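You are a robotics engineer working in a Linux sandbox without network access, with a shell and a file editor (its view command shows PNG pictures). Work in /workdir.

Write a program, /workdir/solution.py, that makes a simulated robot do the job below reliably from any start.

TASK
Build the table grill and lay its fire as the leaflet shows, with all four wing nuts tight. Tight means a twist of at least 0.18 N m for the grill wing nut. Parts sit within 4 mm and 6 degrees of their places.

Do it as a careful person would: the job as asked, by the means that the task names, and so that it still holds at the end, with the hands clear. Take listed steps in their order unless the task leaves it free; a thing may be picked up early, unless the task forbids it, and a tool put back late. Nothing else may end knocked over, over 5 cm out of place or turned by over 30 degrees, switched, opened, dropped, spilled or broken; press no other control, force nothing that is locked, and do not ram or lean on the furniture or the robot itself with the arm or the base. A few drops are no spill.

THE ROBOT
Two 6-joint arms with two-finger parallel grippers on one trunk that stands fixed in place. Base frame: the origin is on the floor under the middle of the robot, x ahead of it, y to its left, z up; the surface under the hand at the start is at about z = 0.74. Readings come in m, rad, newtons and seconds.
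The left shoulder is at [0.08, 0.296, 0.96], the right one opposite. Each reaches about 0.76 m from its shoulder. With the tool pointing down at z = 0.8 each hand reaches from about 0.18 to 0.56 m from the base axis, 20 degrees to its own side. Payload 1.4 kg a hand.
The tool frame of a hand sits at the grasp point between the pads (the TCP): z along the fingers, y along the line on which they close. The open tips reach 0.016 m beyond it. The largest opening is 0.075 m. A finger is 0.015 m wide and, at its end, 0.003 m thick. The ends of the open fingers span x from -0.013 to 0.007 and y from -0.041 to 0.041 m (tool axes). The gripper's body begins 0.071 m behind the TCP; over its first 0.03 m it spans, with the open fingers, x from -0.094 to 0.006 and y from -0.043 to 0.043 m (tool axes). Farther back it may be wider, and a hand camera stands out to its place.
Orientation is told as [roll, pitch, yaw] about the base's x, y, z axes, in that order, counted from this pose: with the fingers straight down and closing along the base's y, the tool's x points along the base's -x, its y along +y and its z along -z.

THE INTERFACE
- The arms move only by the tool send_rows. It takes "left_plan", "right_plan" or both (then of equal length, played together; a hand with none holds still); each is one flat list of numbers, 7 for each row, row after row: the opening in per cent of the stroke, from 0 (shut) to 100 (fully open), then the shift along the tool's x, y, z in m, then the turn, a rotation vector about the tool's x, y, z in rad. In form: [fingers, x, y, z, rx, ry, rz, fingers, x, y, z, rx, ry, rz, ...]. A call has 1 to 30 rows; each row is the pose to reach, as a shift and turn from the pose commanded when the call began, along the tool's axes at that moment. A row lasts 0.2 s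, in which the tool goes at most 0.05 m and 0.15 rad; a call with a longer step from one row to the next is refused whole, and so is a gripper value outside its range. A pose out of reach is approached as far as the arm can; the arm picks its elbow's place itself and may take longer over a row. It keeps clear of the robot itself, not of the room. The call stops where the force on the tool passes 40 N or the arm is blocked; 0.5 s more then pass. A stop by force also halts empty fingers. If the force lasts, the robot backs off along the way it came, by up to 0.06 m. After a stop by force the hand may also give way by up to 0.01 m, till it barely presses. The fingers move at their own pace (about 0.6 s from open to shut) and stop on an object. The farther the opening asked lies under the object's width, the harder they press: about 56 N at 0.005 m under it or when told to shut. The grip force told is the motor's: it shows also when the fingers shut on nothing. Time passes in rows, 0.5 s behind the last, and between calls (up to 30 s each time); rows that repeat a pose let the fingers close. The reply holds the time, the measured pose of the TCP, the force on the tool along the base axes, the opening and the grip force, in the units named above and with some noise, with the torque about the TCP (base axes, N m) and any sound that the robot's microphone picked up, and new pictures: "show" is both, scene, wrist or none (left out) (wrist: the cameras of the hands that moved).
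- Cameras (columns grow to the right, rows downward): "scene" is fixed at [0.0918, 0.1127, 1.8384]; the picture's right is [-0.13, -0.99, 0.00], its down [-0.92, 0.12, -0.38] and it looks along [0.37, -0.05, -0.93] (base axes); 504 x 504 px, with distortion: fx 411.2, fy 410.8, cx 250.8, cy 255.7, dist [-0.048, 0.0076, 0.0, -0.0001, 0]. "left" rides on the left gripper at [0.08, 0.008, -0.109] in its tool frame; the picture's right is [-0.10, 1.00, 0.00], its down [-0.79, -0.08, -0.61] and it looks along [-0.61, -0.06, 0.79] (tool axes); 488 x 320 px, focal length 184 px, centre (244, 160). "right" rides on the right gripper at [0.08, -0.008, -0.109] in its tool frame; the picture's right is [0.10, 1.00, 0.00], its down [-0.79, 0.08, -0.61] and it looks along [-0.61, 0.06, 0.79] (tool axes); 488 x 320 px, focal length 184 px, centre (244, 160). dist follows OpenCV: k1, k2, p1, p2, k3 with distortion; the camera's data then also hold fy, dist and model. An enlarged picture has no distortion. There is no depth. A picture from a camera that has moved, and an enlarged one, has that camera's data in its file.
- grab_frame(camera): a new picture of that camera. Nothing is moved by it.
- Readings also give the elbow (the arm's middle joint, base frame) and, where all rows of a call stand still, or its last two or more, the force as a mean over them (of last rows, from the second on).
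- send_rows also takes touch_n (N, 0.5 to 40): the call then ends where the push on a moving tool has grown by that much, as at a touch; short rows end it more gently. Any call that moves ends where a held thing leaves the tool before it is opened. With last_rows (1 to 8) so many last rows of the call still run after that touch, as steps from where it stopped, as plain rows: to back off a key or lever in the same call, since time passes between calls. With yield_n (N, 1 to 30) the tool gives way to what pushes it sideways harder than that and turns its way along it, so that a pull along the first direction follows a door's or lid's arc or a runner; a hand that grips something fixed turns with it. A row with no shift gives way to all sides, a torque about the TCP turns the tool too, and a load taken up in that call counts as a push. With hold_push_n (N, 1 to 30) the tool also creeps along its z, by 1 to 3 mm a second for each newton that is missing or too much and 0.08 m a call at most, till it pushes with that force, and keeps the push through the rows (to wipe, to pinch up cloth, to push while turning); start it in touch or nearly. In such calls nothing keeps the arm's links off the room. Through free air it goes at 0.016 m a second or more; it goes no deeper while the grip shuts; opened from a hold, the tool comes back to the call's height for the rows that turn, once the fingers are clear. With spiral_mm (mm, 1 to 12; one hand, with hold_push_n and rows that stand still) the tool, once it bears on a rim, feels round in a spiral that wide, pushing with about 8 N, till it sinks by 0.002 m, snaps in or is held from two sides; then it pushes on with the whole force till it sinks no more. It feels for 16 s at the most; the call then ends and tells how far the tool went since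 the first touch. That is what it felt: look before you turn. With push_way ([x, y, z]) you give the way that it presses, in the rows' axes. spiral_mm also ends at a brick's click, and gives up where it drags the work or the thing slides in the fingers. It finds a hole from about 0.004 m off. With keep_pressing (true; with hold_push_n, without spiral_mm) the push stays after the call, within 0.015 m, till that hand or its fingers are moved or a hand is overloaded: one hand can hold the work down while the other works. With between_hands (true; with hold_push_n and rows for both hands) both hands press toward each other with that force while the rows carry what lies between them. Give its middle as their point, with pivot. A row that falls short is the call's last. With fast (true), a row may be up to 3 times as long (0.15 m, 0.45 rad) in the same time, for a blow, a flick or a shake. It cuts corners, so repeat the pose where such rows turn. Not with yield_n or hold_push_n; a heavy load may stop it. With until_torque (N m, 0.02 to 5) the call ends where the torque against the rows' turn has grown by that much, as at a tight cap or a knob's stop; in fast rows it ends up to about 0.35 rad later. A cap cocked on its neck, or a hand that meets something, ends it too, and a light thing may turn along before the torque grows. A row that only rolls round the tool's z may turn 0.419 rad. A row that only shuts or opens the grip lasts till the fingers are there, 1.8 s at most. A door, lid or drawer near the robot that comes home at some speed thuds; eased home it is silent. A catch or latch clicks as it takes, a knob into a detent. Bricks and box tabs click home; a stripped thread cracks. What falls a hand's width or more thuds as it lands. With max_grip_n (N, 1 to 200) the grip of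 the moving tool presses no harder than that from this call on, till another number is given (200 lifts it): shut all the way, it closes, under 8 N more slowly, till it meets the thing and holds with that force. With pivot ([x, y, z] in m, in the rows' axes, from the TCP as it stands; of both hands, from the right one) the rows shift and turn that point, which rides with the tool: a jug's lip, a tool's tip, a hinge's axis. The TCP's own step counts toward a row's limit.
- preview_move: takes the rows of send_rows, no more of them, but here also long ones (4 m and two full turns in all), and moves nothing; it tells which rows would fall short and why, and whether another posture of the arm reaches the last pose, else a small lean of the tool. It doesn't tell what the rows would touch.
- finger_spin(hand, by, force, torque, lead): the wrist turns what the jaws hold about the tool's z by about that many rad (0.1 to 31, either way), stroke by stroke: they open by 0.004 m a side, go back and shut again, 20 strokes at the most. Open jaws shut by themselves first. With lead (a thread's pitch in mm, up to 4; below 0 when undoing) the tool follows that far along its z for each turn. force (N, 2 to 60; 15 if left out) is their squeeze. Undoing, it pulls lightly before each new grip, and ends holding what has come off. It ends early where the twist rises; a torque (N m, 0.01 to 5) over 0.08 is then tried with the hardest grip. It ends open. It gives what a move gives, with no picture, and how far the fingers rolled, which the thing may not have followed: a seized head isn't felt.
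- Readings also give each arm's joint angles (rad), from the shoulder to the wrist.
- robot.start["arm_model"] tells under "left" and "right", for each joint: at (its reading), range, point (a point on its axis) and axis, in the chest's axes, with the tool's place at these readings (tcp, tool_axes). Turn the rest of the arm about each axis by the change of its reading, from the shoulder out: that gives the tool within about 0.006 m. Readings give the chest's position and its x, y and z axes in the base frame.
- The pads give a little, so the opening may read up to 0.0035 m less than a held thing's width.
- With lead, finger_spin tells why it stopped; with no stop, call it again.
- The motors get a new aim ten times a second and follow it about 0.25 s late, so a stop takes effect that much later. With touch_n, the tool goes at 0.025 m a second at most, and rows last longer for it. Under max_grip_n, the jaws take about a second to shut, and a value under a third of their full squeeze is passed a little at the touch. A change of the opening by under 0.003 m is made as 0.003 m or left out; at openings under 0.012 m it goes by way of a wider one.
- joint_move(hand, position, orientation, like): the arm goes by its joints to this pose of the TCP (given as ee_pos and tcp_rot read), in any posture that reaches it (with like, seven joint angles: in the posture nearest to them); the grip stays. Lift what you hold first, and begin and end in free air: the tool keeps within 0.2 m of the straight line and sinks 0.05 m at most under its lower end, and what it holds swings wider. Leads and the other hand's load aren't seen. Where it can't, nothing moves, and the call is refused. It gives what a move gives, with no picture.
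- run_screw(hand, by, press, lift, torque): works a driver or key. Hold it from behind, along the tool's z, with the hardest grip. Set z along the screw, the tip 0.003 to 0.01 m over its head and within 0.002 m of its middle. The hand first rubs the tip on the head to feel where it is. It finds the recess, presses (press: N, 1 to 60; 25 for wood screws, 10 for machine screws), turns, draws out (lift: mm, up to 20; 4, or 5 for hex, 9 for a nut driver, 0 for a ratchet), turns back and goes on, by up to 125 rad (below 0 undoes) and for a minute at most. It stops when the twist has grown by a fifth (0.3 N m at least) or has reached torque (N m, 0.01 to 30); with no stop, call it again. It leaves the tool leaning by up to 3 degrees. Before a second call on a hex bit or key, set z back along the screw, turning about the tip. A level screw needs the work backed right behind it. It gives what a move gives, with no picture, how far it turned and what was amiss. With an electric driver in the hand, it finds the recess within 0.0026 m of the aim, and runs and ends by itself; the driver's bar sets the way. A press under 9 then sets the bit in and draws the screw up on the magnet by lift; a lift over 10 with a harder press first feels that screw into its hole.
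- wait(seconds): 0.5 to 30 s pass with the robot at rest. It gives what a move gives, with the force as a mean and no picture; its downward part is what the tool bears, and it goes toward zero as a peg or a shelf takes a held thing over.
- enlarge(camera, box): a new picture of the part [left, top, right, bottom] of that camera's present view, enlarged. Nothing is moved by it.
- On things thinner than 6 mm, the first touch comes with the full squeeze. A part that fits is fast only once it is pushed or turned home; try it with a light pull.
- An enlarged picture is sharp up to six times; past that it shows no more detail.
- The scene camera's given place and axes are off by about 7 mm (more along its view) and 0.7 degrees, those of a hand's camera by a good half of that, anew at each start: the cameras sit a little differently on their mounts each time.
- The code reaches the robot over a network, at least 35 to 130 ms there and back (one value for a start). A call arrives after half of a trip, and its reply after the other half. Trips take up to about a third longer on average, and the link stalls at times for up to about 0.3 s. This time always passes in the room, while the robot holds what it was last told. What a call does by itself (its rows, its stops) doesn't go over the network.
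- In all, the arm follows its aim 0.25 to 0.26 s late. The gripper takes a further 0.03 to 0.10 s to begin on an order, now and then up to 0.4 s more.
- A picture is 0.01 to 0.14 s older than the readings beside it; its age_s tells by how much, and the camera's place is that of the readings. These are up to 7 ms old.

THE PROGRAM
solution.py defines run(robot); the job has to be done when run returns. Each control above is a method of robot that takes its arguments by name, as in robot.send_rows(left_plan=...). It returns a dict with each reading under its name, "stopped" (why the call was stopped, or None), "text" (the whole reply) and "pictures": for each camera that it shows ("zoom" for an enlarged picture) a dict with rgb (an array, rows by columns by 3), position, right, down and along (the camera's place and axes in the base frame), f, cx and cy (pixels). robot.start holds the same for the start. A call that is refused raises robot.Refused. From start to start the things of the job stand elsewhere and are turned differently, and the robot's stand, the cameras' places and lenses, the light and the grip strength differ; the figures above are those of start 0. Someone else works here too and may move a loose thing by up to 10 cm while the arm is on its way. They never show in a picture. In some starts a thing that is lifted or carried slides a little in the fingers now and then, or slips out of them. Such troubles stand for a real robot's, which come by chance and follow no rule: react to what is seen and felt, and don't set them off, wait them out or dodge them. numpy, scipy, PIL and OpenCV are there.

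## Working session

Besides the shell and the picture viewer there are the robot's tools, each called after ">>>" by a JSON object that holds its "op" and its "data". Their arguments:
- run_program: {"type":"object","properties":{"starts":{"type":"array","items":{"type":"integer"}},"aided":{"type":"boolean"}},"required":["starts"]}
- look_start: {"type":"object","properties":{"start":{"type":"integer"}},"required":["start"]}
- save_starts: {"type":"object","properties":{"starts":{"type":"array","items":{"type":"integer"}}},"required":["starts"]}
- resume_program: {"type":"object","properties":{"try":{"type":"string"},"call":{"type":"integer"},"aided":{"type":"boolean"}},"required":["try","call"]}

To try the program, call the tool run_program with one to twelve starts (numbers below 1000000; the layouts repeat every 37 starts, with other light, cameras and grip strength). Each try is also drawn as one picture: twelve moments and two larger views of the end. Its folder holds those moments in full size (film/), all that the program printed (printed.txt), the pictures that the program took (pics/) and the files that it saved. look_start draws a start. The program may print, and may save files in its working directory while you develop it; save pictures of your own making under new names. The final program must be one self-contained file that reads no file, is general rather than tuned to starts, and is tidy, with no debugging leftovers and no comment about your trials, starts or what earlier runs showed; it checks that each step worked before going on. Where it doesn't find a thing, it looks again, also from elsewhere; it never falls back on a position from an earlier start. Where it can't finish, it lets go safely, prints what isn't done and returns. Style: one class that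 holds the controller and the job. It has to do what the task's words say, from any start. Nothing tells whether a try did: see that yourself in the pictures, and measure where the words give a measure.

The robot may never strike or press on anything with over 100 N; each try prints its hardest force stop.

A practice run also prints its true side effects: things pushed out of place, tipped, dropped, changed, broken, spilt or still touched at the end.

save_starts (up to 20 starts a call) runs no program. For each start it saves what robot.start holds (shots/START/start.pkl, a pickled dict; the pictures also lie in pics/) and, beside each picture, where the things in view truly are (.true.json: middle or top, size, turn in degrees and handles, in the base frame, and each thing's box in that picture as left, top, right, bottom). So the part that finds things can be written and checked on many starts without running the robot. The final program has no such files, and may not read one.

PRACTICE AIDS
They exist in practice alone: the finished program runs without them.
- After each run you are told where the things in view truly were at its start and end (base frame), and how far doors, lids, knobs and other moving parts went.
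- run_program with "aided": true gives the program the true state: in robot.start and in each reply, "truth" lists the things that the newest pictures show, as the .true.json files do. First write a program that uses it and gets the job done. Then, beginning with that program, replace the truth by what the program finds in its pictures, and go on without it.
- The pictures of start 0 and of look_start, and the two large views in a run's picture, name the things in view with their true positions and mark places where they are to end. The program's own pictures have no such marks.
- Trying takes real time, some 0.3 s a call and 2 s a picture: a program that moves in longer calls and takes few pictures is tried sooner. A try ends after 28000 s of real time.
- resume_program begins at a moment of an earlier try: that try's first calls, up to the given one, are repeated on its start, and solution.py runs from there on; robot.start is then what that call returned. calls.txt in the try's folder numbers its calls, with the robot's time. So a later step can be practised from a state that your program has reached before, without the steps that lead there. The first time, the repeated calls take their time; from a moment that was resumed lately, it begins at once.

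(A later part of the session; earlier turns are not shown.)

```bash
cd /workdir && cat src/2_parts.py; cat E.sh S.sh; ls runs 2>/dev/null | tail -15; ls
```

```text
# ---------------------------------------------------------------- the parts (mm, origin at the middle of the foot)

CORNERS = [(100, 55), (100, -55), (-100, 55), (-100, -55)]
PLATE = ([block(120, 75, (2, 6))] + walls(76.8, 41.8, 2.4, (6, 10.2))
         + mirrored(walls(8.6, 8.6, 2.7, (6, 24), CORNERS[0]), 0, 1))
PAN_RIMS = [[(70 + r, 0), *ring(r, (70, 35), 12)[:4], (0, 35 + r)] for r in (5, 3.5)]
PAN = [block(73.5, 38.5, (0, 2))] + mirrored(
    [prism([rim[k + i] for rim in PAN_RIMS for i in (0, 1)], 0, 16) for k in range(5)], 0, 1)
LEG = [block(8, 8, (0, 62)), np.r_[prism(ring(3), 62, 89), prism(ring(2), 89, 90)]]
STUD_TIP = (0, 0, 0.088)
POCKETS = mirrored([block((31.5, 34.5), (50, 54), (20, 45)), block((55.5, 58.5), (50, 54), (20, 45)),
                    block((31.5, 58.5), (54, 57), (20, 45))], 0)
BOWL = (walls(82, 47, 3, (0, 45)) + mirrored([block(82, (39, 47), (0, 3))], 1)
        + mirrored([block((85, 115), 68, (42, 45))], 0) + POCKETS)
HANDLE = [block(11, 70, (0, 14))]
NUT = [prism(ring(8), 0, 10)] + mirrored([prism([(5, 1), (8, 1), (17, 8), (17, 18), (9, 18), (5, 10)], -2, 2, 1)], 0)
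GRATE = (mirrored([block((76, 80), 45.5, (0, 5))], 0) + mirrored([block(76, (41.5, 45.5), (0, 5))], 1)
         + [block(76, (y - 3.4, y + 3.4), (0, 5)) for y in range(-33, 34, 11)]
         + mirrored([block((x - 1.25, x + 1.25), (12, 28.4), (5, 15)) for x in (17.2, 34.8, 69.5)], 0, 1))
LOG = [prism(ring(16, (0, 13.86), 6), -25, 25, 1)]
LIGHTER = [np.r_[prism(ring(9, sides=24), 2.4, 27.6), prism(ring(8, sides=24), 0, 30)]]
RACK = ([prism(ring(1.5, (k * 9.8, 6.3), 12), -49.5, 49.5, 1) for k in range(-8, 9)]
        + mirrored([block(80, (42.4, 45.6), (0, 4.6))], 1)
        + mirrored([prism(ring(2.5, (68.4, 34.3), 12), -19, 19, 1)], 0)
        + mirrored([prism(ring(2.5, (68.4, 22), 12), 6.3, 31.3)], 0, 1))
SHIELD = ([prism([(s * x, z) for s in (1, -1) for x, z in ((70, 20), (70, 62), (55, 78))], -1.5, 1.5, 1)]
          + mirrored([block((35, 55), 1.5, (0, 20))], 0))
LEG_STAND = [block(85, 18, (0, 20))]
SOCKET = np.array([(1, 1), (-1, 1), (-1, -1), (1, -1)]) * 8.9
SHIELD_STAND = [block(66, 20, (0, 20))]
LEAFLET = [prism([(15 * k + x, 25.6 * k + z) for k in (strip, strip + 1) for x, z in ((0, 2), (3, 0))], -209, 209, 1)
           for strip in range(10)]
TRUNK = ([block((60, 166), 430, (z, z + 12)) for z in range(776, 872, 12)]
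         + mirrored([prism(ring(72, (60, 300), 8), z, z + 30) for z in range(880, 1000, 30)], 1))

# Colours as log(R/G), log(G/B), log(G), less those of the table top: the mean, then the scatter.
STEEL = (-0.16, -0.23, 0.35), (0.06, 0.1, 0.7)
IRON = (-0.14, -0.23, -1.0), (0.08, 0.12, 0.6)
PAPER = (-0.14, -0.14, 0.5), (0.1, 0.14, 0.8)
RED = (0.7, -0.08, -0.85), (0.3, 0.18, 0.8)
BEECH = (0.09, 0.15, 0.0), (0.055, 0.085, 0.65)
WOOL = (0.03, 0.27, 0.07), (0.055, 0.11, 0.65)
BRASS = (0.13, 0.6, -0.15), (0.13, 0.28, 0.8)
SEEN = 0.5  # the score from which a fit to a picture is believed, unless a kind has its own


def kind(solids, colour, period=PI, holes=(), spacing=1.5, bars=None, load=None, faces=1, **more):
    """A kind of thing; it is the same when turned by the period about z, or rolled about y to one of so many faces.

    Bars is a box that holds a row of like edges, which count less since one is easily taken for the next.
    A stand is known by its load.
    """
    body = looks = shape(solids, holes, spacing)
    if bars is not None:
        body.span[((body.points > bars.min(0) * MM) & (body.points < bars.max(0) * MM)).all(1)] *= 0.15
    if load:
        loaded = [solid + place for place in load[2] for solid in load[1]]
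        looks, inner = shape(solids + loaded), shape(loaded).inner
        looks.inner = inner[inner[:, 2] > body.high[2]]
    handling = {"clear": more.get("lead", 0) + 20, "play": 1.2, "push": 9, "squeeze": 200, "toll": 8, "guided": True,
                "grips": [], "aslant": [], "lying": [], "seen": SEEN, **more}
    middle = body.box.mean(0)
    rolls = [pose(middle, (0, 2 * PI * face / faces, 0)) @ pose(-middle) for face in range(faces)]
    return Bag(body=body, looks=looks, colour=np.array(colour), period=period, rolls=rolls, load=load, **handling)


# Seats are places on the foot plate. Clear is how far over its seat a part is in free air, lead where it meets what
# guides it, play how well it is lined up there, and push how much deeper it is then aimed.
# Guided parts cannot end off their seats.
# A grip is the point between the pads, the angle of the line they close on, the width there and a cost;
# those listed as aslant may lean across the part, or lie askew on a nut's wing, since the pads square it up;
# that takes a toll for each rad. Those listed as lying are aslant grips on a part that has fallen over.
KINDS = {
    "trunk": kind(TRUNK, IRON, spacing=8),
    "plate": kind(PLATE, STEEL),
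    "leaflet": kind(LEAFLET, PAPER, 2 * PI, spacing=4),
    "leg stand": kind(LEG_STAND, IRON, PI, [(SOCKET + (x, 0), 24) for x in range(-66, 67, 44)],
                      load=("leg", LEG, [(x, 0, 4) for x in range(-66, 67, 44)])),
    "shield stand": kind(SHIELD_STAND, IRON, load=("shield", SHIELD, [(0, 0, 4)])),
    "pan": kind(PAN, STEEL, seats=[(0, 0, 6)], lead=4.2,
                grips=[(x, y, 12, PI / 2, 1.5, abs(x) / 60) for x in (0, 30, -30, 55, -55) for y in (39.25, -39.25)]
                + [(x, 0, 12, 0, 1.5, 1) for x in (74.25, -74.25)]),
    "leg": kind(LEG, IRON, PI / 2, seats=[(*corner, 6) for corner in CORNERS], lead=17.6, play=0.6, push=10,
                grips=[(0, 0, z, angle, 16, abs(z - 44) / 40) for angle in (0, PI / 2) for z in (44, 53)],
                lying=[(0, 0, 48, angle, 16, 1) for angle in (0, PI / 2)]),
    "bowl": kind(BOWL, RED, 2 * PI, [(ring(4, corner), 45) for corner in CORNERS], seats=[(0, 0, 26)],
                 clear=80, lead=28, push=20,
                 aslant=[(x, y, 28, PI / 2, 3, abs(x) / 30) for x in (0, 18, -18, 40, -40, 65, -65)
                         for y in (48.5, -48.5)]),
    "handle": kind(HANDLE, BEECH, PI, [(ring(3.8, (0, y)), 14) for y in (55, -55)], seats=[(100, 0, 71), (-100, 0, 71)],
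                   lead=25, play=0.9, faces=2,
                   grips=[(0, y, 9, 0, 22, abs(y) / 40) for y in (0, 22, -22)],
                   aslant=[(0, y, 11, 0, 22, 3 + abs(y) / 40) for y in (0, 25, -25)]),
    "nut": kind(NUT, BRASS, PI, [(ring(3.3), 10)], 1.0, seats=[(*corner, 85) for corner in CORNERS], lead=11, play=0.6,
                grips=[(0, 0, 8, PI / 2, 16, 0), (0, 0, 12, 0, 34, 0.8), (0, 0, 8.5, 0, 34, 2)],
                aslant=[(x, 0, 16, PI / 2, 4, 6) for x in (15, -15)]),
    "grate": kind(GRATE, IRON, bars=block(75, 43, (-1, 5.1)), seats=[(0, 0, 29)], lead=42, play=0.9, push=6,
                  grips=[(x, y, 12.3, 0, 37, abs(x) / 25) for x in (0, 52.15, -52.15) for y in (18, -18)]),
    "log": kind(LOG, IRON, faces=6, seen=0.43, seats=[(x, 0, 34) for x in (0, 52, -52)],
                lead=10, push=13, squeeze=25, guided=False,
                grips=[(0, 0, 15, PI / 2, 50, 0)] + [(0, y, 14, 0, 32, 2 + abs(y) / 8) for y in (0, 15, -15)]),
    "lighter": kind(LIGHTER, WOOL, PI / 12, spacing=1.0, seats=[(26, 0, 34), (-26, 0, 34)],
                    lead=20, push=23, squeeze=20, guided=False,
                    grips=[(0, 0, z, angle, 18, (z - 24) / 2) for angle in np.arange(12) * PI / 12 for z in (24, 29)]),
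    "rack": kind(RACK, STEEL, seats=[(0, 0, 66.2)], lead=5,
                 grips=[(x, y, 18, *way) for x in (68.4, -68.4)
                        for y, *way in ((0, PI / 2, 49, 0), (22, 0, 5, 0.5), (-22, 0, 5, 0.5))]),
    "shield": kind(SHIELD, IRON, seats=[(0, 52, 51)], lead=20, play=0.6, toll=25,
                   grips=[(x, 0, 62, PI / 2, 3, (x / 25) ** 2) for x in (0, 20, -20, 40, -40)],
                   aslant=[(x, 0, 75.5, PI / 2, 3, 2 + (x / 12) ** 2) for x in (0, 12, -12, 24, -24)]),
}
ORDER = ["pan", "leg", "bowl", "handle", "nut", "grate", "log", "lighter", "rack", "shield"]
THREAD = 0.006  # how far over its seat a nut meets the thread, whose pitch is 1 mm
TURNS = 38  # rad from there till it is tight
NUT_GRIP = (0, 0, 0.0105)
TIGHT = 0.38  # N m as read, with the wrist's friction


def turns_of(name, place):
    """A pose in all the turns about its z that come to the same for a kind of part; a nut may have any."""
    period = PI / 12 if name == "nut" else KINDS[name].period
    return [place @ flat(0, 0, 0, turn) for turn in np.arange(0, 6.2, period)]


def grounded(body, turn):
    """The pose in which a body with this turn stands on the ground, its centre over the origin."""
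    T = pose(turn=turn) @ pose(-body.centre)
    return raised(T, -apply(T, np.vstack(body.solids))[:, 2].min())


def leaning(body, rest):
    """A pose on the way from upright to a rest, from which a body safely tips back upright."""
    poses = [grounded(body, share * rotvec(rest)) for share in np.arange(0, 1, 0.02)]
    return raised(poses[int(0.65 * np.argmax(np.diff([apply(T, body.centre)[2] for T in poses]) < 0))], 0.003)


@cache
def rests_of(name):
    """The different poses in which a kind of part can lie on the table and be taken, the upright one first."""
    this, rests = KINDS[name], [] if name == "shield" else [np.eye(4)]
    if rests and this.body.high[0] > 0.03:
        return rests
    planes = ConvexHull(np.vstack(this.body.solids) - this.body.centre).equations
    normals, depths = planes[:, :3], -planes[:, 3]
    stable = (normals * depths[:, None] @ normals.T - depths).max(1) < 0.00002
    ways = np.random.default_rng(0).normal(size=(2000, 3))
    shares = np.bincount((ways @ normals.T / depths * stable).argmax(1), minlength=len(depths)) / len(ways)
    found = {}
    for normal, depth, share in zip(normals, depths, shares):
        level = next((level for level in found if abs(level - depth) < 0.0005), depth)
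        if share:
            found.setdefault(level, [0, normal])[0] += share
    for share, normal in sorted(found.values(), key=lambda rest: -rest[0])[:3]:
        rest = grounded(this.body, Rotation.align_vectors([-UP], [normal])[0].as_matrix())
        if share > 0.12 and max((rest @ roll)[2, 2] for roll in this.rolls) < 0.99:
            rests.append(rest)
    return rests


def lies_of(name, fallen, lodged):
    """The poses over the origin from which a kind of thing is looked for, and whether it may be askew from each.

    A long part that has fallen may be propped up at one side; a lodged one lies on top of other things.
    """
    if not fallen or name not in ORDER:
        return [(np.eye(4), False)]
    body, rests = KINDS[name].body, rests_of(name)
    if lodged:
        return [(raised(rest, level), True) for rest in rests for level in np.arange(0.008, 0.09, 0.016)]
    lies = [(rest, False) for rest in rests]
    for rest, axis, rise in product(rests, (0, 1), (0.016, -0.016, 0.045, -0.045)):
        length = np.ptp(apply(rest, body.box)[:, 1 - axis])
        if length > 0.07 and (rise > 0 or rest[2, 2] < 0.99 or KINDS[name].period > PI):
            lies.append((grounded(body, (pose(turn=np.eye(3)[axis] * rise / length) @ rest)[:3, :3]), True))
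    return lies
#!/bin/bash
# E.sh RUN a b : events between calls
awk -v a=$2 -v b=$3 '$1+0>=a && $1+0<=b' runs/$1/log.txt | grep -E "${P:-TROUBLE|FORGET|ADOPT|DRAG|dragged|STOP|failed|LEFT|LETFALL|PLAN|RELAY|RESULT}" | sed -E "s/  */ /g; s/\[ /[/g; s/RuntimeError//; s/'//g; s/ [0-9]+s / /; s/([0-9]{2,})\.[0-9]? ?\]/\1]/g; s/([0-9]{2,})\.[0-9]? /\1 /g; s/yaws.*lean/L/; s/shift_on, //" | cut -c1-${W:-130} | head -${N:-30}
#!/bin/bash
for r in runs/$1_*; do echo -n "${r#runs/} "; grep -h LEFT $r/log.txt | cut -d' ' -f3- | tr '\n' ' '; grep "stroke.*True" $r/log.txt | sed -E 's/.*sum ([0-9.]+).* T ([0-9.]+) h ([-0-9.]+).*/\1:\2:\3/' | tr '\n' ' '; grep RESULT $r/log.txt | tail -1 | sed -E 's/.*RESULT//; s/  */ /g'| tr '\n' ' '; grep -h "set_in failed" $r/log.txt | sed -E "s/.*\('the //; s/'\)//; s/does not go //" | sort | uniq -c | tr -s ' \n' ' '; echo; done
066_start45
066_start54
066_start58
067_start101
067_start75
067_start77
067_start78
067_start80
067_start81
067_start82
067_start84
067_start85
067_start90
067_start91
067_start95
C.sh
E.sh
L.sh
S.sh
__pycache__
b1.py
b2.py
b3.py
b4.py
b5.py
b6.py
b7.py
bench.py
cal0.pkl
cal2.pkl
cal4.pkl
cal5.pkl
cand
closeups.py
crop.py
cu.pkl
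dev.py
dev2.py
e1.py
e10.py
e11.py
e12.py
e13.py
e14.py
e15.py
e2.py
e20.py
e21.py
e22.py
e23.py
e24.py
e25.py
e26.py
e27.py
e28.py
e29.py
e3.py
e30.py
e31.py
e32.py
e33.py
e34.py
e35.py
e36.py
e37.py
e38.py
e39.py
e4.py
e40.py
e5.py
e6.py
e7.py
e8.py
e9.py
ed.py
ev.sh
geo.py
kin.py
lay
ld.py
lg.sh
lib.py
mk.py
mont.py
ov.py
parfit.py
parts.py
pics
plan.pkl
runs
shots
solution.py
src
start0
sv.py
t1.py
t10.py
t11.py
t12.py
t13.py
t14.py
t15.py
t16.py
t17.py
t18.py
t19.py
t2.py
t20.py
t21.py
t22.py
t23.py
t24.py
t25.py
t26.py
t27.py
t28.py
t29.py
t3.py
t30.py
t31.py
t32.py
t33.py
t34.py
t35.py
t4.py
t40.py
t41.py
t42.py
t43.py
t44.py
t45.py
t46.py
t47.py
t48.py
t49.py
t5.py
t50.py
t51.py
t52.py
t53.py
t54.py
t55.py
t56.py
t57.py
t58.py
t59.py
t6.py
t60.py
t61.py
t62.py
t63.py
t64.py
t65.py
t66.py
t67.py
t68.py
t69.py
t7.py
t70.py
t71.py
t72.py
t73.py
t74.py
t75.py
t8.py
t80.py
t81.py
t82.py
t83.py
t84.py
t85.py
t86.py
t87.py
t88.py
t9.py
v
viz.py
```

```bash
cd /workdir && cat src/dev_base.py; cat src/dev_x8.py src/dev_show.py; cat mk.py; ./S.sh 067
```

```text
# ---- dev only
import pickle, time, signal, os, sys, traceback, json
np.set_printoptions(precision=1, suppress=True, linewidth=200)
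class Tap:
    def __init__(s, robot): s.r=robot; s.start=robot.start; s.Refused=robot.Refused; s.n=0; s.t=0; s.f=open('calls.log','w'); s.last=robot.start; s.true={}
    def __getattr__(s, name):
        def f(**k):
            r=getattr(s.r,name)(**k); s.n+=1; s.t=r.get('time',s.t)
            tr=r.get('truth')
            if tr:
                tr=tr['things'] if isinstance(tr,dict) else tr
                for n in {t['name'] for t in tr}: s.true[n]=[t for t in tr if t['name']==n]
            if name!='enlarge':
                s.last=r
                extra={a:(len(b)//7 if a.endswith('plan') else b) for a,b in k.items() if a not in('position','orientation')}
                keep=[l for l in r['text'].split('\n') if not l.startswith(('left_','right_','chest','time'))]
                h='left' if 'left_plan' in k or k.get('hand')=='left' else 'right'
                print(s.n,s.t,name,extra,r['stopped'],r[h+'_contact_force'],r[h+'_ft_torque'],r[h+'_grip_width'],r[h+'_grip_force'],keep,file=s.f,flush=True)
            return r
        return f
def overlay(view,fits,path):
    im=(255*(np.clip(view.rgb,0,255)/255.)**.7).astype(np.uint8)[...,::-1].copy()
    for f in fits:
        for p,w in zip(project(view,apply(f.T,f.points)),f.fits):
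            cv2.circle(im,tuple((p*16).round().astype(int).tolist()),8,(0,255,0) if w>.3 else (255,0,255),-1,cv2.LINE_AA,4)
    cv2.imwrite(path,im,[cv2.IMWRITE_JPEG_QUALITY,88])
class Dev(GrillBuilder):
    def __init__(s, robot, resume=None):
        tap=Tap(robot); s.t0=time.time(); s.logf=open('log.txt','w'); os.makedirs('o',exist_ok=True); os.makedirs('ck',exist_ok=True)
        if resume:
            st,n,start=pickle.load(open(resume,'rb')); s.__dict__.update(st); tap.n=n; tap.start=start; s.robot=tap
            for t in s.things: t.body=KINDS[t.kind].body
            for a in s.arms: a.__dict__.setdefault('friction',FRICTION)
            [s.__dict__.setdefault(k,[]) for k in('clues','tried','phantoms')]; s.clues=[c for c in s.clues if isinstance(c,tuple)]; s.prepared=1; s.__dict__.setdefault('drags',0); s.nt=0
            if not s.__dict__.get('sites'): s.sites=[s.where(t)[:2,3] for t in s.things if t.kind!='trunk']
            for f in s.frames:
                if hasattr(f,'kind'): f.body=KINDS[f.kind].body
            s.reply=robot.start
        else: super().__init__(tap)
    def log(s,*a): print('%d %.0fs'%(s.robot.n,s.robot.t),*a,file=s.logf,flush=True)
    def checkpoint(s,tag):
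        st={k:v for k,v in s.__dict__.items() if k not in('robot','logf','t0','reply') and not callable(v)}
        fs=[f for f in s.frames if hasattr(f,'kind')]
        for t in fs: t.body=None
        pickle.dump((st,s.robot.n,s.robot.start),open(f'ck/{s.robot.n}.pkl','wb'))
        for t in fs: t.body=KINDS[t.kind].body
        s.log('== CHECKPOINT',tag,'real %.0f cpu %.0f'%(time.time()-s.t0,time.process_time()))
    def picture(s,*a,**k):
        v=super().picture(*a,**k); v.n=s.robot.n; v.shown=[]; return v
    def measure(s,view,frame,*a,**k):
        f=super().measure(view,frame,*a,**k); view.shown.append(f); overlay(view,view.shown,'o/%04d.jpg'%view.n)
        s.log('   see',frame.name,'%.2f'%f.score,len(f.points),f.step*1000,'m%.1f'%norm(f.moved)); return f
    def send(s,arm,aims,**k):
        r=super().send(arm,aims,**k)
        if r and 'torque' not in r: s.log('   STOP',r)
        return r
    def anchor(s,arm):
        had=arm.aim is not None; T=s.where(arm.tool); n=s.robot.n; super().anchor(arm); m=(s.where(arm.tool)-T)[:3,3]*1000
        if n==s.robot.n: s.log('  ANCHOR refused')
        elif had and norm(m)>2: s.log('  anchor moved',m)
    def move(s,arm,tool,*a,**k):
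        r=super().move(arm,tool,*a,**k)
        if 'force' in k: s.log('  forced',np.array(k['force']),'z %.1f'%(s.where(arm.tool)[2,3]*1000),'off',(s.where(arm.tool)-tool)[:3,3]*1000,'F',s.reply[arm.name+'_contact_force'],'w %.1f'%(arm.width*1000),s.reply[arm.name+'_grip_force'])
        return r
    def terr(s,part):
        def one(p):
            key={'plate':'foot plate','leg':'grill leg','nut':'wing nut','lighter':'firelighter'}.get(p.kind,p.kind)
            c=[t for n,l in s.robot.true.items() if n.endswith(key) for t in l]
            if not c: return None
            T=s.where(p); e=apply(T,(p.body.low+p.body.high)/2*(0,0,1)); t=min(c,key=lambda t:norm(np.array(t['centre'])-e))
            return np.r_[(e-t['centre'])*1000,np.degrees(wrap(yaw_of(T)-np.radians(t['yaw']),KINDS[p.kind].period))],t['tilt']
        ref=[b for b in s.all('bowl') if b.seat is not None and b is not part]
        a,b=one(part),one(ref[0] if ref else s.plate)
        return '' if a is None or b is None else 'E'+str(a[0]-b[0])+'t%d'%a[1]
    def take(s,plan):
        show(s,plan); super().take(plan); s.log('  held',unstep(pose(-PAD)@plan.part.place@plan.hold@pose(PAD))*1000,'w%.1f'%(plan.arm.width*1000))
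    def lower(s,plan,shift,*a):
        o=super().lower(plan,shift,*a); s.log('  lower',np.array(shift)*1000,'->',o*1000,'F%.0f'%s.reply[plan.arm.name+'_contact_force'][2],s.terr(plan.part)); return o
    def nudge(s,arm,tool,points,upward):
        m=lambda:(apply(s.where(arm.tool),points)-apply(tool,points)).mean(0)*1000
        a=m(); q=arm.joints.q; r=super().nudge(arm,tool,points,upward); s.log('   see nudge',a,'->',m(),(arm.joints.q-q)*1000); return r
    def leave(s,plan):
        super().leave(plan); s.log('RESULT',unstep(inv(plan.seat)@plan.part.place)*1000,s.terr(plan.part))
    def find_wings(s,arm,nut):
        super().find_wings(arm,nut); s.log('   see wings',(nut.place-nut.seat)[:3,3]*1000,'yaw %.0f'%np.degrees(wrap(yaw_of(s.where(nut)),PI)))
    def stroke(s,arm,nut,tilt,first,last):
        w=arm.width; m=(apply(s.where(arm.tool),PAD)-apply(s.where(nut),NUT_GRIP))*1000; r=super().stroke(arm,nut,tilt,first,last)
        s.log('  stroke %s tilt %.1f %.2f>%.2f at %.2f sum %.1f w %.0f T %.2f h %.1f'%(arm.name[0],tilt,first,last,s.hand_yaw(arm,last),nut.turned,w*1000,s.reply[arm.name+'_ft_torque'][2],(nut.place-nut.seat)[2,3]*1000),m,r); return r
    def set_down(s,arm,spot,rest=np.eye(4)): s.log('RELAY to',spot[:3,3]*1000,'%.0f'%np.degrees(yaw_of(spot)),'up %.2f'%rest[2,2]); return super().set_down(arm,spot,rest)
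    def adopt(s,view,name,place,rest,lodged):
        if s.robot.t>30: s.log('ADOPT',name,place[:3,3]*1000,'up',place[2,:3]*100,'askew'*int(lodged))
        return super().adopt(view,name,place,rest,lodged)
    def advance(s,name):
        try: r=super().advance(name)
        except Exception as e:
            s.log('TROUBLE',name,repr(e)[:200],[f.name for f in traceback.extract_tb(e.__traceback__)][2:])
            s.nt=getattr(s,'nt',0)+1
            if s.nt>getattr(s,'most',7): raise TimeoutError('too many troubles')
            raise
        s.checkpoint(('DONE ' if r else 'piece ')+name); return r
    def recover(s):
        try: super().recover()
        except Exception as e:
            s.log('TROUBLE in recover',repr(e)[:200],[f.name for f in traceback.extract_tb(e.__traceback__)][2:]); raise
        s.checkpoint('recovered')
    def prepare(s):
        if getattr(s,'prepared',0): return
        super().prepare(); s.prepared=1; s.checkpoint('prepared %s'%s.missing())
    def set_in(s,plan):
        try: super().set_in(plan)
        except Exception as e: s.log('  set_in failed',repr(e)[:200]); raise
    def forget(s,t,m=True): m and s.log('FORGET',t.name,s.where(t)[:3,3]*1000); super().forget(t,m)
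    def scan(s,spot,*a,**k): s.log('  scan',np.array(spot[:2])*1000); super().scan(spot,*a,**k)
    def sitting(s,arm,parts):
        r=super().sitting(arm,parts); s.log('  sitting',[(p.kind,round(p.score,2),p in r) for p in parts]); return r
    def drag(s,plan):
        a=s.where(plan.part); T=a@plan.take
        s.log('DRAG',plan.part.name,plan.arm.name,a[:2,3]*1000,'by',plan.shift[:2]*1000,'at',apply(plan.take,(0.0015,0,.016))*1000,'lean %.0f p %.0f'%(np.degrees(np.arccos(-T[2,2])),plan.press))
        old=list(s.things)
        try: super().drag(plan)
        finally: s.log('  dragged',[((s.where(p)-a)[:2,3]*1000,'%.0f'%np.degrees(wrap(yaw_of(p.place)-yaw_of(a),PI))) for p in s.loose(plan.part.kind) if p not in old])
def dev_run(robot, body, limit, resume=None):
    def boom(*a): raise TimeoutError('watchdog')
    signal.signal(signal.SIGALRM,boom); signal.alarm(limit); cv2.setNumThreads(1)
    if robot.start.get('time',1)>0:
        import glob
        for f in sorted(glob.glob('/workdir/runs/*/log.txt'))[::-1][:60]:
            for l in open(f):
                w=l.split()
                if not resume and 'CHECKPOINT' in l and abs(float(w[1][:-1])-robot.start['time'])<1.6:
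                    ck=os.path.dirname(f)+'/ck/%s.pkl'%w[0]; st=pickle.load(open(ck,'rb'))[0]
                    if all(norm((a.foot@chain(a.joints.q)[0])[:3,3]-robot.start[a.name+'_ee_pos'])<.004 for a in st['arms']): resume=ck
        print(resume); assert resume
    d=Dev(robot,resume)
    try: body(d)
    except Exception: d.log(traceback.format_exc()); print(traceback.format_exc()[-32:])
    d.checkpoint('end')
def body(d):
    d.nt=0; d.log('LEFT',d.build()); d.finish()
def run(robot): dev_run(robot,body,7200)
def show(d,plan):
    T=d.where(plan.part)@plan.take; U=(d.goal(plan.part.kind,plan.seat) if getattr(plan,'seat',None) is not None else getattr(plan,'spot',plan.part.place))@plan.hold
    d.log('PLAN',plan.part.name,plan.arm.name,'cost %.1f'%plan.cost,'seat',plan.seat[:2,3]*1000 if getattr(plan,'seat',None) is not None else 'table','pad',apply(plan.hold,PAD)*1000,'tilt %.0f'%np.degrees(np.arcsin(-T[2,0])),'yaws %.0f %.0f'%(np.degrees(yaw_of(T@DOWN)),np.degrees(yaw_of(U@DOWN))),'%.0f %.0f'%(plan.opening*1000,plan.release*1000),'lean %.2f'%rotvec(inv(plan.hold)@plan.take)[0],'from',d.where(plan.part)[:2,3]*1000)
def off(d,plan,tag): d.log('  ',tag,d.offset(plan.arm,plan.seat)*1000,'F',d.robot.last[plan.arm.name+'_contact_force'])
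import sys,glob
# mk.py [dev tail] -> solution.py ; always writes lib.py (no tail) for offline use
src='\n\n'.join(open(f).read() for f in sorted(glob.glob('/workdir/src/[0-9]_*.py')))
open('/workdir/lib.py','w').write(src)
if len(sys.argv)>1:
    tail=''.join('\n\n'+open('/workdir/src/'+f+'.py').read() for f in sys.argv[1:] if f!='final')
    open('/workdir/solution.py','w').write(src+tail)
067_start101 LEFT [] 37.5:0.42:0.4 37.6:0.42:0.2 37.5:0.47:1.2 36.7:0.44:0.8  [-0.9 0.3 -0.2 -9.1 -1.4 1.9]   10 right arm cannot reach its aim 
067_start75 LEFT [] 37.7:0.39:-0.7 36.4:0.39:0.0 38.7:0.41:0.4 37.1:0.44:-0.9  [-1. -0.4 -0.1 -4.8 -2.1 2.3]   1 bowl in 
067_start77 LEFT [] 37.7:0.44:0.1 36.5:0.44:1.4 36.4:0.45:1.5 37.7:0.51:0.9  [ 0.3 0.7 -0.1 -5.6 0.7 0.4]   3 leg home 3 log home 
067_start78 LEFT [] 36.4:0.43:0.5 36.4:0.41:0.2 37.6:0.50:1.0 36.8:0.48:0.4  [ 1.2 0.4 -0.1 0.4 0.6 -2.3]   1 log slipped out of the fingers 
067_start80   d.nt=0; d.log('LEFT',d.build()); d.finish()  [-0.4 0.7 0.1 -1.2 -0.9 4.4]  
067_start81 LEFT [] 37.3:0.47:1.4 36.4:0.41:0.6 36.9:0.41:0.8 37.1:0.52:0.1  [ 1. 0.5 0.1 -5.2 -5.3 -3.1]  
067_start82 LEFT [] 40.3:0.67:0.1 38.1:0.42:-0.1 36.5:0.40:0.7 37.7:0.39:-0.5  [ 0.4 0.6 0.1 -1.8 1.1 0.4]   1 leg slipped out of the fingers 1 rack slipped out of the fingers 
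067_start84 LEFT [] 37.9:0.39:0.3 38.8:0.56:0.1 37.6:0.41:-0.7 37.0:0.41:-0.3  [-0.5 0.9 -0.1 12.7 1.8 -3.7]   1 log home 
067_start85 LEFT [] 37.5:0.40:0.0 37.6:0.40:0.5 37.1:0.43:0.6 36.8:0.39:1.4  [-1.2 0.9 0.1 -0.5 -3.2 -5.4]  
067_start90 LEFT [] 38.4:0.43:-0.4 37.7:0.42:0.5 36.5:0.41:0.4 36.5:0.40:0.6  [-1.1 -0.1 -0.1 0.5 2.7 2. ]   3 leg home 
067_start91 LEFT [] 37.9:0.42:0.6 37.5:0.40:0.2 37.6:0.45:0.0 36.4:0.46:0.2  [-0.2 0.3 0.1 -1.5 -2.3 7.4]   1 bowl home 1 bowl is caught over its place 
067_start95 LEFT [] 36.4:0.39:0.2 36.5:0.43:-0.3 37.7:0.45:-0.0 37.0:0.39:0.4  [ 0.8 0.8 -0. -1.6 0.3 -2.9]   3 leg home 
```

```bash
cd /workdir && grep -n "WORK_AREA =\|SWEEP =" src/*.py; sed -n '/^def coarse/,$p' src/3_vision.py | head -120; grep -n "^def " src/3_vision.py; grep -h "ADOPT leaflet" runs/067_*/log.txt runs/06[01]_*/log.txt | head
```

```text
src/3_vision.py:166:WORK_AREA = np.array([(0.13, -0.62), (0.84, 0.74)])
src/3_vision.py:167:SWEEP = np.array([(0.6, 0.04), (0.6, -0.15), (0.6, -0.36), (0.42, -0.36), (0.25, -0.36), (0.25, -0.1), (0.42, -0.1),
def coarse_step(view, points, tangent, T, spread, count=3):
    """Search those ways in which the likely steps move the picture most; a wide search takes two rounds."""
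    pick = np.linspace(0, len(points) - 1, min(len(points), 260)).astype(int)
    points, tangent = points[pick], tangent[pick]
    slope = edge_profiles(view, points, tangent, T, 1)[1] @ spread
    _, sizes, ways = np.linalg.svd(slope / np.sqrt(len(slope)), full_matrices=False)
    sharp, narrow = view, ways.T * np.minimum(np.linspace(1.9, 1.4, 6) / (sizes + 1e-9), 1)
    for _ in range(4):
        if np.prod(np.maximum(sizes[:3], 1)) > 300:
            view, sizes = halved(view), sizes / 2
    strength, slope = edge_profiles(view, points, tangent, T, min(4.5 * norm(sizes) + 4, 120))
    peaks, slope = peaks_of(strength), slope @ spread
    merit = cv2.GaussianBlur(cv2.dilate(peaks[1].astype(np.float32), np.ones((1, 5))), (0, 0), 2, sigmaY=1e-3)
    axes = [np.linspace(-3, 3, 2 * int(2.5 * s) + 1) if s > 0.4 else [0.0] for s in np.minimum(sizes[:count], 20)]
    grid = np.stack(np.meshgrid(*axes, indexing="ij"), -1).reshape(-1, count)
    grid = (grid[norm(grid) <= 3.3] @ ways[:count]).astype(np.float32)
    scores = np.zeros(len(grid), np.float32)
    for row, move in zip(merit, (slope / PITCH).astype(np.float32)):
        scores += row.take((grid @ move + len(row) / 2).astype(np.int32), mode="clip")
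    scores = scores / len(merit) - 0.004 * norm(grid) ** 2
    found = []
    for _ in range(min(8, len(grid))):
        guess = grid[scores.argmax()]
        scores[norm((grid - guess) @ ways.T * sizes) < 2.5] = -1
        guess, fit, _ = refine(peaks, slope, guess, (3, 2.5, 2, 2, 1.5, 1.5, 1.2, 1.2))
        found.append((fit.mean() - 0.004 * guess @ guess, guess))
    best = max(found, key=lambda pair: pair[0])[1]
    if view is sharp:
        return best
    return best + narrow @ coarse_step(sharp, points, tangent, T @ step(spread @ best), spread @ narrow, 4)


def align(view, items, start, spread, screens=(), gap=4.0):
    """Move a frame (given in the camera's) till the edges of the items in it match the picture.

    Items are (body, pose in the frame); spread (6 x 6) maps unit normal numbers to likely steps of the frame.
    """
    T, moved = start, np.zeros(6)
    for widths in (None, (2.5, 2, 1.5, 1.5, 1.2, 1.2), (1.2, 1, 0.8, 0.8, 0.8)):
        points, tangent = [], []
        for i, (body, place) in enumerate(items):
            others = [(b, T @ p, -0.00015) for j, (b, p) in enumerate(items) if j != i]
            index = visible_edges(view, body, T @ place, [*others, *screens], gap)
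            points.append(apply(place, body.points[index]))
            tangent.append(body.tangent[index] @ place[:3, :3].T)
        points, tangent = np.vstack(points), np.vstack(tangent)
        if len(points) < 12:
            return Bag(T=start, score=0.0, points=points[:0], fits=points[:0, 0], moved=moved * 0)
        if widths is None:
            moved = coarse_step(view, points, tangent, T, spread)
        else:
            strength, slope = edge_profiles(view, points, tangent, T, 7)
            (offset, merit), slope = peaks_of(strength), slope @ spread
            moved, fits, information = refine((offset + (slope @ moved)[:, None], merit), slope, moved, widths)
        T = start @ step(spread @ moved)
    return Bag(T=T, score=float(fits.mean()), points=points, fits=fits, moved=moved, information=information)


# ---------------------------------------------------------------- finding things on the table

WORK_AREA = np.array([(0.13, -0.62), (0.84, 0.74)])
SWEEP = np.array([(0.6, 0.04), (0.6, -0.15), (0.6, -0.36), (0.42, -0.36), (0.25, -0.36), (0.25, -0.1), (0.42, -0.1),
                  (0.42, 0.18), (0.25, 0.18), (0.25, 0.46), (0.42, 0.46), (0.6, 0.46), (0.6, 0.24)])
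ASKEW = spread_of((4, 4, 6), 150)
LOOKALIKES = {"bowl": [flat(0, 0, 0, PI)], "leg stand": [flat(x, 0, 0) for x in (0.044, -0.044)],
              "leaflet": [flat(0, y, 0) for y in (0.045, -0.045, 0.09, -0.09)]}


def tint_of(rgb):
    level = np.log(np.maximum(rgb, 0) + 4)
    return np.stack([level[..., 0] - level[..., 1], level[..., 1] - level[..., 2], level[..., 1]], -1)


def layer(view, eye, picture, z, area, cell):
    """The picture as it falls on a level plane, with rows along x and columns along y."""
    lens = np.array([[view.f, 0, view.centre[0]], [0, view.f, view.centre[1]], [0, 0, 1]])
    plane = np.array([[0, cell, area[0, 0]], [cell, 0, area[0, 1]], [0, 0, z], [0, 0, 1]])
    size = ((area[1] - area[0]) / cell).astype(int)[::-1]
    return cv2.warpPerspective(picture, lens @ inv(eye)[:3] @ plane, size.tolist(),
                               flags=cv2.INTER_LINEAR | cv2.WARP_INVERSE_MAP, borderValue=(np.nan,) * 3)


def table_tint(view, eye, mask):
    """The usual tint of the wood that a view shows beside the masked pixels."""
    rgb = np.where(mask[..., None], np.nan, view.rgb)
    tints = tint_of(layer(view, eye, rgb, TABLE, np.array([(0.22, -0.5), (0.7, 0.6)]), 0.004))
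    tints = tints[(tints[..., :2].min(2) > 0.05) & (tints[..., 0] < 0.6)]
    return np.median(tints, 0) if len(tints) else np.zeros(3)


def likeness(tints, colour):
    """How well tints, less that of the table, agree with a colour (0 to 1)."""
    return np.nan_to_num(np.exp(-0.5 * (((tints - colour[0]) / colour[1]) ** 2).sum(-1))).astype(np.float32)


def edge_field(tints):
    """Edges as complex numbers: the angle is twice that of the edge, the size up to 1."""
    tints = tints * np.float32((2, 2, 1))
    slope = cv2.Sobel(tints, -1, 0, 1, scale=0.125) + 1j * cv2.Sobel(tints, -1, 1, 0, scale=0.125)
    slope = np.nan_to_num(slope)
    square, power = -(slope ** 2).sum(2), (abs(slope) ** 2).sum(2)
    real, imaginary, power = [cv2.GaussianBlur(m, (0, 0), 0.6) for m in (square.real, square.imag, power)]
    return ((real + 1j * imaginary) / (power + 0.06 ** 2)).astype(np.complex64)


def outline(view, points):
    return cv2.convexHull(project(view, points).clip(-1e4, 1e4).astype(np.int32))


def covered(view, screens):
    """The pixels that the screens cover, or that are blank."""
    mask = np.uint8(view.rgb.max(2) < 1)
    for body, place, _ in screens:
        for corners in body.solids:
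            seen = apply(place, corners)
            front, back = seen[seen[:, 2] > 0.02], seen[seen[:, 2] <= 0.02, None]
            cuts = front + (back - front) * (front[:, 2:] - 0.02) / (front - back)[..., 2:]
            if len(front):
                cv2.fillConvexPoly(mask, outline(view, np.r_[front, cuts.reshape(-1, 3)]), 1)
    return cv2.dilate(mask, np.ones((5, 5))) > 0
7:def view_of(tiles):
25:def told_pose(picture):
30:def halved(view):
35:def project(view, points):
40:def unscreened(points, screens):
49:def visible_edges(view, body, T, screens=(), gap=4.0):
62:def edge_profiles(view, points, tangent, T, reach):
85:def peaks_of(strength):
93:def refine(peaks, slope, guess, widths):
106:def coarse_step(view, points, tangent, T, spread, count=3):
138:def align(view, items, start, spread, screens=(), gap=4.0):
174:def tint_of(rgb):
179:def layer(view, eye, picture, z, area, cell):
188:def table_tint(view, eye, mask):
196:def likeness(tints, colour):
201:def edge_field(tints):
211:def outline(view, points):
215:def covered(view, screens):
228:def likely_spots(view, eye, name, rest, area, mask, wood, count):
273:def contrast(view, name, T, mask, wood):
288:def exposure(view, name, T, screens):
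296:def recognise(view, eye, name, screens, area=WORK_AREA, rest=np.eye(4), count=6, askew=False):
85 134s ADOPT leaflet [ 372.1 -500.6  741.9] up [  0.2   0.2 100. ] 
77 105s ADOPT leaflet [662.1  86.6 740.6] up 1.00 
```

```bash
cd /workdir && for r in 77 84 85; do echo == $r; P="TROUBLE|FORGET|STOP|failed|RELAY" N=14 W=150 ./E.sh 067_start$r 0 9999; done
```

```text
== 77
453 set_in failed (the leg does not go home)
518 set_in failed (the leg does not go home)
565 set_in failed (the leg does not go home)
565 TROUBLE leg (the leg does not go home) [mount, set_in, set_in]
566 RELAY to [360 440 740] -90 up 1.00
884 FORGET nut 28 [260 435 740]
884 TROUBLE nut (the nut is not where it was) [mount, take, take, approach]
1522 RELAY to [260 -120 740] 0 up 1.00
1535 STOP out of reach
1537 STOP out of reach
1539 STOP out of reach
1541 STOP out of reach
1543 STOP out of reach
1545 STOP out of reach
== 84
139 RELAY to [340 -20 740] -60 up 1.00
219 RELAY to [340 -20 740] -90 up 1.00
296 RELAY to [340 -20 740] 180 up 1.00
438 RELAY to [340 -20 740] 180 up 1.00
554 RELAY to [420 280 740] 90 up 1.00
741 RELAY to [340 0. 740] -135 up 1.00
752 FORGET nut 28 [341 -0.5 740]
752 TROUBLE nut (the nut is not where it was) [mount, take, take, approach]
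978 RELAY to [340 0. 740] 0 up 1.00
1096 STOP stopped in row 1 (left hand): the force on the tool passed its limit at 40 N (the readings are from after the stop); the commanded pose is n
1181 STOP stopped in row 4 (left hand): the force on the tool passed its limit at 40 N (the readings are from after the stop); the commanded pose is n
1400 RELAY to [340 0. 740] 165 up 1.00
1842 set_in failed (the log does not go home)
1907 RELAY to [340 0. 740] 0 up 1.00
== 85
671 RELAY to [300 -60 740] 105 up 1.00
1407 RELAY to [280 -60 740] 90 up 1.00
1544 TROUBLE lighter (the log does not sit in its place) [inspect]
```

```bash
cd /workdir && P="." N=60 W=170 ./E.sh 067_start77 1505 1560 | grep -v " see " | head -40; P="TROUBLE|FORGET|failed|RELAY|PLAN|lower|RESULT" N=60 W=150 ./E.sh 067_start77 1560 1800
```

```text
1506 lower [-0. -0. -2.] -> [-1.5 -1.2 0. 2.4 -0.9 1.2] F-2 
1511 sitting [(grate, 0.63, True)]
1511 RESULT [-2.2 0.1 -0.5 -2.6 -3.1 2.4] 
1511 == CHECKPOINT piece grate real 2388 cpu 108
1511 == CHECKPOINT DONE grate real 2388 cpu 108
1511 PLAN log 25 right cost 0.5 seat table pad [0. 0. 15] tilt -15 L 0.00 from [244 -352]
1513 anchor moved [-2. 1. -0.1]
1522 held [-0.7 0.3 -0.4 -1.6 5.7 -1.8] w49.4
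1522 RELAY to [260 -120 740] 0 up 1.00
1529 == CHECKPOINT piece log real 2416 cpu 113
1529 PLAN log 25 left cost 0.9 seat [52 0.] pad [0. 0. 15] tilt 8 L 0.00 from [257 -121]
1533 anchor moved [-0.5 1.4 -1.4]
1535 STOP out of reach
1537 STOP out of reach
1539 STOP out of reach
1541 STOP out of reach
1543 STOP out of reach
1545 STOP out of reach
1548 STOP out of reach
1551 STOP out of reach
1553 STOP out of reach
1555 STOP out of reach
1557 STOP out of reach
1559 STOP out of reach
1561 TROUBLE log (the left hand does not get into place) [mount, take, take, grasp, close_in]
1564 PLAN log 25 left cost 1.1 seat [52 0.] pad [0. 0. 15] tilt -15 L 0.00 from [258 -122]
1584 lower [0. 0. -3.] -> [-0.2 -0. 2.2 0.8 1.3 -1.1] F4 
1589 RESULT [1.7 -0.8 0.8 0.6 1.3 1.1] 
1589 PLAN log 27 right cost 0.3 seat [0. 0.] pad [0. 0. 15] tilt 8 L 0.00 from [517 -410]
1619 lower [0. 0. -3.] -> [-0.2 -0.7 1.9 -2. -2.9 1. ] F1 
1624 RESULT [-2.2 0.6 0.8 -4.9 -4.2 -4.4] 
1624 PLAN log 26 right cost 0.0 seat [-52 0.] pad [0. 0. 15] tilt 0 L 0.00 from [486 -158]
1653 lower [0. 0. -3.] -> [-0.9 -1.8 2.9 -8.9 -0.1 -1.7] F2 
1667 lower [0.5 1.1 -3. ] -> [0.1 -2.7 1.7 -12 4.1 -2.5] F4 
1681 lower [0.4 2.8 -3. ] -> [0.1 -2.5 1.7 -20 2.4 -9.8] F5 
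1693 lower [0.3 3. -3. ] -> [0.1 3.7 11 8.8 -3.9 0.4] F7 
1705 lower [0.5 1.1 -1.5] -> [-0.7 -1.9 3.1 -14 3.4 -1.7] F3 
1708 lower [-0. -0. -2.] -> [-1. -2.6 1.7 -10 0.4 -0.5] F1 
1708 set_in failed (the log does not go home)
1719 lower [0. 0. -3.] -> [-0.9 -2.5 1.5 -7.5 -0.3 -2.3] F4 
1728 lower [0.5 1.5 -3. ] -> [-0.5 -2.3 1.7 -12 2.6 -0.6] F3 
1737 lower [0.7 3. -3. ] -> [-0.6 -2.3 1.7 -15 3.6 -3.4] F2 
1750 lower [1.1 3. -3. ] -> [0.3 4.1 11 3.7 -1.8 1. ] F8 
1764 lower [1.2 0.8 -1.1] -> [0.2 -0.5 4.8 -0.7 -2.4 2.1] F2 
1767 lower [-0. -0. -2.] -> [-1.5 -2.2 1.7 -3.4 3.1 -0.9] F3 
1767 set_in failed (the log does not go home)
1784 lower [0. 0. -3.] -> [-0.5 -2. 2.2 -2. -3.5 0.1] F2 
1795 lower [0.3 1.2 -3. ] -> [-0.7 -1.6 2.5 -6.4 2. -0.9] F2 
```

```bash
cd /workdir && P="." N=30 W=170 ./E.sh 067_start84 1085 1100; awk '$1>=1093 && $1<=1098' runs/067_start84/calls.log | cut -c1-260; echo; P="." N=14 W=170 ./E.sh 067_start84 1172 1184;  awk '$1>=1178 && $1<=1182' runs/067_start84/calls.log | cut -c1-260
```

```text
1086 see nudge [1.3 -0.9 3.7] -> [1.4 -1. 1.7] [-1.3 0.1 9.1 -12 2.6 -5.6]
1087 see nudge [1.4 -1. 1.7] -> [-1.3 -0.2 -1. ] [-0.4 1.8 4.1 6. -0.8 -1.4]
1089 stroke l tilt 0.6 0.03>-1.55 at -1.54 sum 13 w 33 T 0.10 h 4.2 [-1.2 -0. -0.9] False
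1092 see plate 10 0.70 514 [-0.2 -0.7 -0.7 -2.6 0.8 1.7] m0.5
1092 see nut 31 0.80 104 [0. 0.2 0.1 -0.5 -0.3 8.1] m0.3
1092 see wings [-0.7 -0.6 4. ] yaw 3
1095 stroke l tilt 0.6 0.04>-1.55 at -1.54 sum 15 w 15 T 0.11 h 4.0 [-0.2 -0.4 -1.6] False
1096 STOP stopped in row 1 (left hand): the force on the tool passed its limit at 40 N (the readings are from after the stop); the commanded pose is now the measured one
1099 see plate 10 0.69 426 [-0.7 -0.5 -0.7 -1.8 0.6 -1.4] m0.6
1099 see nut 31 0.82 121 [0. -0. 0. 1.8 0.6 11] m0.2
1099 see wings [-0.6 -0.6 3.7] yaw -84
1093 1257.9 send_rows {'left_plan': 1} None [-5.6, 0.9, -0.1] [0.02, 0.04, 0.06] 0.0478 0.1 ["left joints allow a turn about the tool's z of: [2.443, -1.571]"]
1094 1259.1 send_rows {'left_plan': 1, 'max_grip_n': 200} None [-4.2, 1.4, 0.9] [-0.11, -0.04, 0.04] 0.0147 55.4 ["left joints allow a turn about the tool's z of: [2.443, -1.571]"]
1095 1261.5 send_rows {'left_plan': 7, 'fast': np.True_, 'until_torque': 0.22} None [-13.0, 3.2, 0.4] [0.03, -0.02, 0.11] 0.0147 54.8 ["left joints allow a turn about the tool's z of: [0.698, -0.175]"]
1096 1263.0 send_rows {'left_plan': 1} stopped in row 1 (left hand): the force on the tool passed its limit at 40 N (the readings are from after the stop); the commanded pose is now the measured one [-7.3, 1.6, -0.3] [-0.02, -0.08, 0.02] 0.0478 0.1 ["left join
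1097 1263.8 joint_move {'hand': 'left'} None [3.8, -1.1, -0.3] [0.01, 0.06, -0.01] 0.0478 0.0 ['stops so far: 1, the hardest at 40 N']
1098 1265.8 send_rows {'left_plan': 7, 'fast': True} None [-6.9, 4.6, -0.2] [-0.05, -0.07, -0.1] 0.0478 0.0 ["left joints allow a turn about the tool's z of: [2.443, -1.571]", 'stops so far: 1, the hardest at 40 N']

1174 see plate 10 0.76 444 [0.2 -0.6 -0.4 -1.5 -0.9 -1.8] m0.5
1174 see nut 31 0.81 119 [0.2 -0.1 -0. -1.7 0. -3.3] m0.3
1174 see wings [-0.8 -0.9 1.3] yaw -88
1181 STOP stopped in row 4 (left hand): the force on the tool passed its limit at 40 N (the readings are from after the stop); the commanded pose is now the measured one
1184 stroke l tilt 0.6 0.05>-1.55 at -1.54 sum 32 w 33 T 0.03 h 1.3 [0.9 0.4 -1.9] False
1178 1363.7 joint_move {'hand': 'left'} None [-8.3, 1.7, -0.3] [0.18, -0.18, -0.04] 0.0331 55.1 ['stops so far: 1, the hardest at 40 N']
1179 1365.3 send_rows {'left_plan': 5} None [-7.0, 0.1, -1.0] [0.07, -0.06, 0.13] 0.0331 54.6 ["left joints allow a turn about the tool's z of: [1.222, -2.967]", 'stops so far: 1, the hardest at 40 N']
1180 1366.7 send_rows {'left_plan': 4} None [-4.5, 0.4, -1.4] [0.02, 0.01, 0.19] 0.0331 54.4 ["left joints allow a turn about the tool's z of: [1.047, -2.967]", 'stops so far: 1, the hardest at 40 N']
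1181 1368.1 send_rows {'left_plan': 4} stopped in row 4 (left hand): the force on the tool passed its limit at 40 N (the readings are from after the stop); the commanded pose is now the measured one [-4.5, 1.3, 0.7] [-0.04, 0.12, 0.03] 0.033 55.0 ["left joints
1182 1368.9 joint_move {'hand': 'left'} None [-2.9, 1.0, -0.2] [-0.04, 0.02, 0.02] 0.033 55.0 ['stops so far: 2, the hardest at 40 N']
```

```bash
cd /workdir && ls runs/067_start77 | head -20; P="TROUBLE|FORGET|failed|RELAY|PLAN|lower|RESULT" N=30 W=150 ./E.sh 067_start77 1800 2000; awk '$1>=1533 && $1<=1538' runs/067_start77/calls.log | cut -c1-420
```

```text
calls.log
calls.txt
ck
film
film.png
log.txt
o
pics
printed.txt
solution.py
1804 lower [0.7 2.3 -3. ] -> [-1.7 -0.7 4. -4.7 3.2 0.1] F3 
1807 lower [-0. -0. -2.] -> [-2.4 -2.4 1.9 -9. 6. 0.4] F4 
1807 set_in failed (the log does not go home)
1807 TROUBLE log (the log does not go home) [mount, set_in, set_in]
1808 RELAY to [260 -180 740] 90 up 1.00
1815 PLAN log 26 left cost 2.2 seat [-52 0.] pad [0. 0. 15] tilt 23 L 0.00 from [260 -179]
1851 lower [0. 0. -3.] -> [1.2 -0.4 1.6 0.5 0.8 -0.7] F4 
1856 RESULT [-1.4 -1.3 0.6 1.9 2. 7.5] 
1856 PLAN lighter 32 left cost 0.2 seat [-26 0.] pad [0. 0. 24] tilt 0 L 0.00 from [253 -59]
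1880 lower [0. 0. -3.] -> [-0.7 1.2 0.2 3.5 1.8 1.9] F6 
1885 RESULT [-0.8 -0.3 0.3 0. -0.5 3.1] 
1885 PLAN lighter 33 right cost 1.4 seat [26 0.] pad [0. 0. 24] tilt 15 L 0.00 from [593 -310]
1921 lower [0. 0. -3.] -> [2. 0.6 1.4 3.3 -8. -4. ] F3 
1942 lower [-1.2 -0.4 -3. ] -> [0.9 -0.2 1.8 7.6 -7.6 -1.6] F1 
1949 RESULT [-0.6 -1.1 1. 1.6 2.7 -0.7] 
1958 TROUBLE lighter (the log does not sit in its place) [inspect]
1960 PLAN log 27 left cost 0.3 seat [0. 0.] pad [0. 0. 15] tilt 7 L 0.00 from [365 94]
1996 lower [0. 0. -3.] -> [0.2 1.8 2.1 10 3. 3.4] F5 
1533 1542.4 joint_move {'hand': 'left'} None [0.0, -1.2, 1.0] [0.04, 0.07, -0.03] 0.0701 0.0 []
1535 1543.4 send_rows {'left_plan': 3} None [0.6, -1.6, 1.2] [0.13, 0.1, 0.02] 0.0701 0.1 ["left hand out of reach, approached as far as the arm can: row 1 (row 1: the arm would meet the robot's body; short by 0.003 m and 0.0 rad)", "left joints allow a turn about the tool's z of: [0.175, 0.0]"]
1536 1544.3 joint_move {'hand': 'left'} None [-0.6, 1.0, -0.8] [-0.03, -0.03, -0.06] 0.0701 0.0 []
1537 1545.1 send_rows {'left_plan': 2} None [0.2, 0.9, 1.4] [0.08, 0.05, 0.0] 0.0701 0.1 ["left hand out of reach, approached as far as the arm can: row 1 (row 1: the arm would meet the robot's body; short by 0.007 m and 0.0 rad)", "left joints allow a turn about the tool's z of: [0.175, 0.0]"]
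1538 1546.0 joint_move {'hand': 'left'} None [-0.1, 1.5, -2.1] [-0.07, -0.02, -0.01] 0.0701 0.2 []
```

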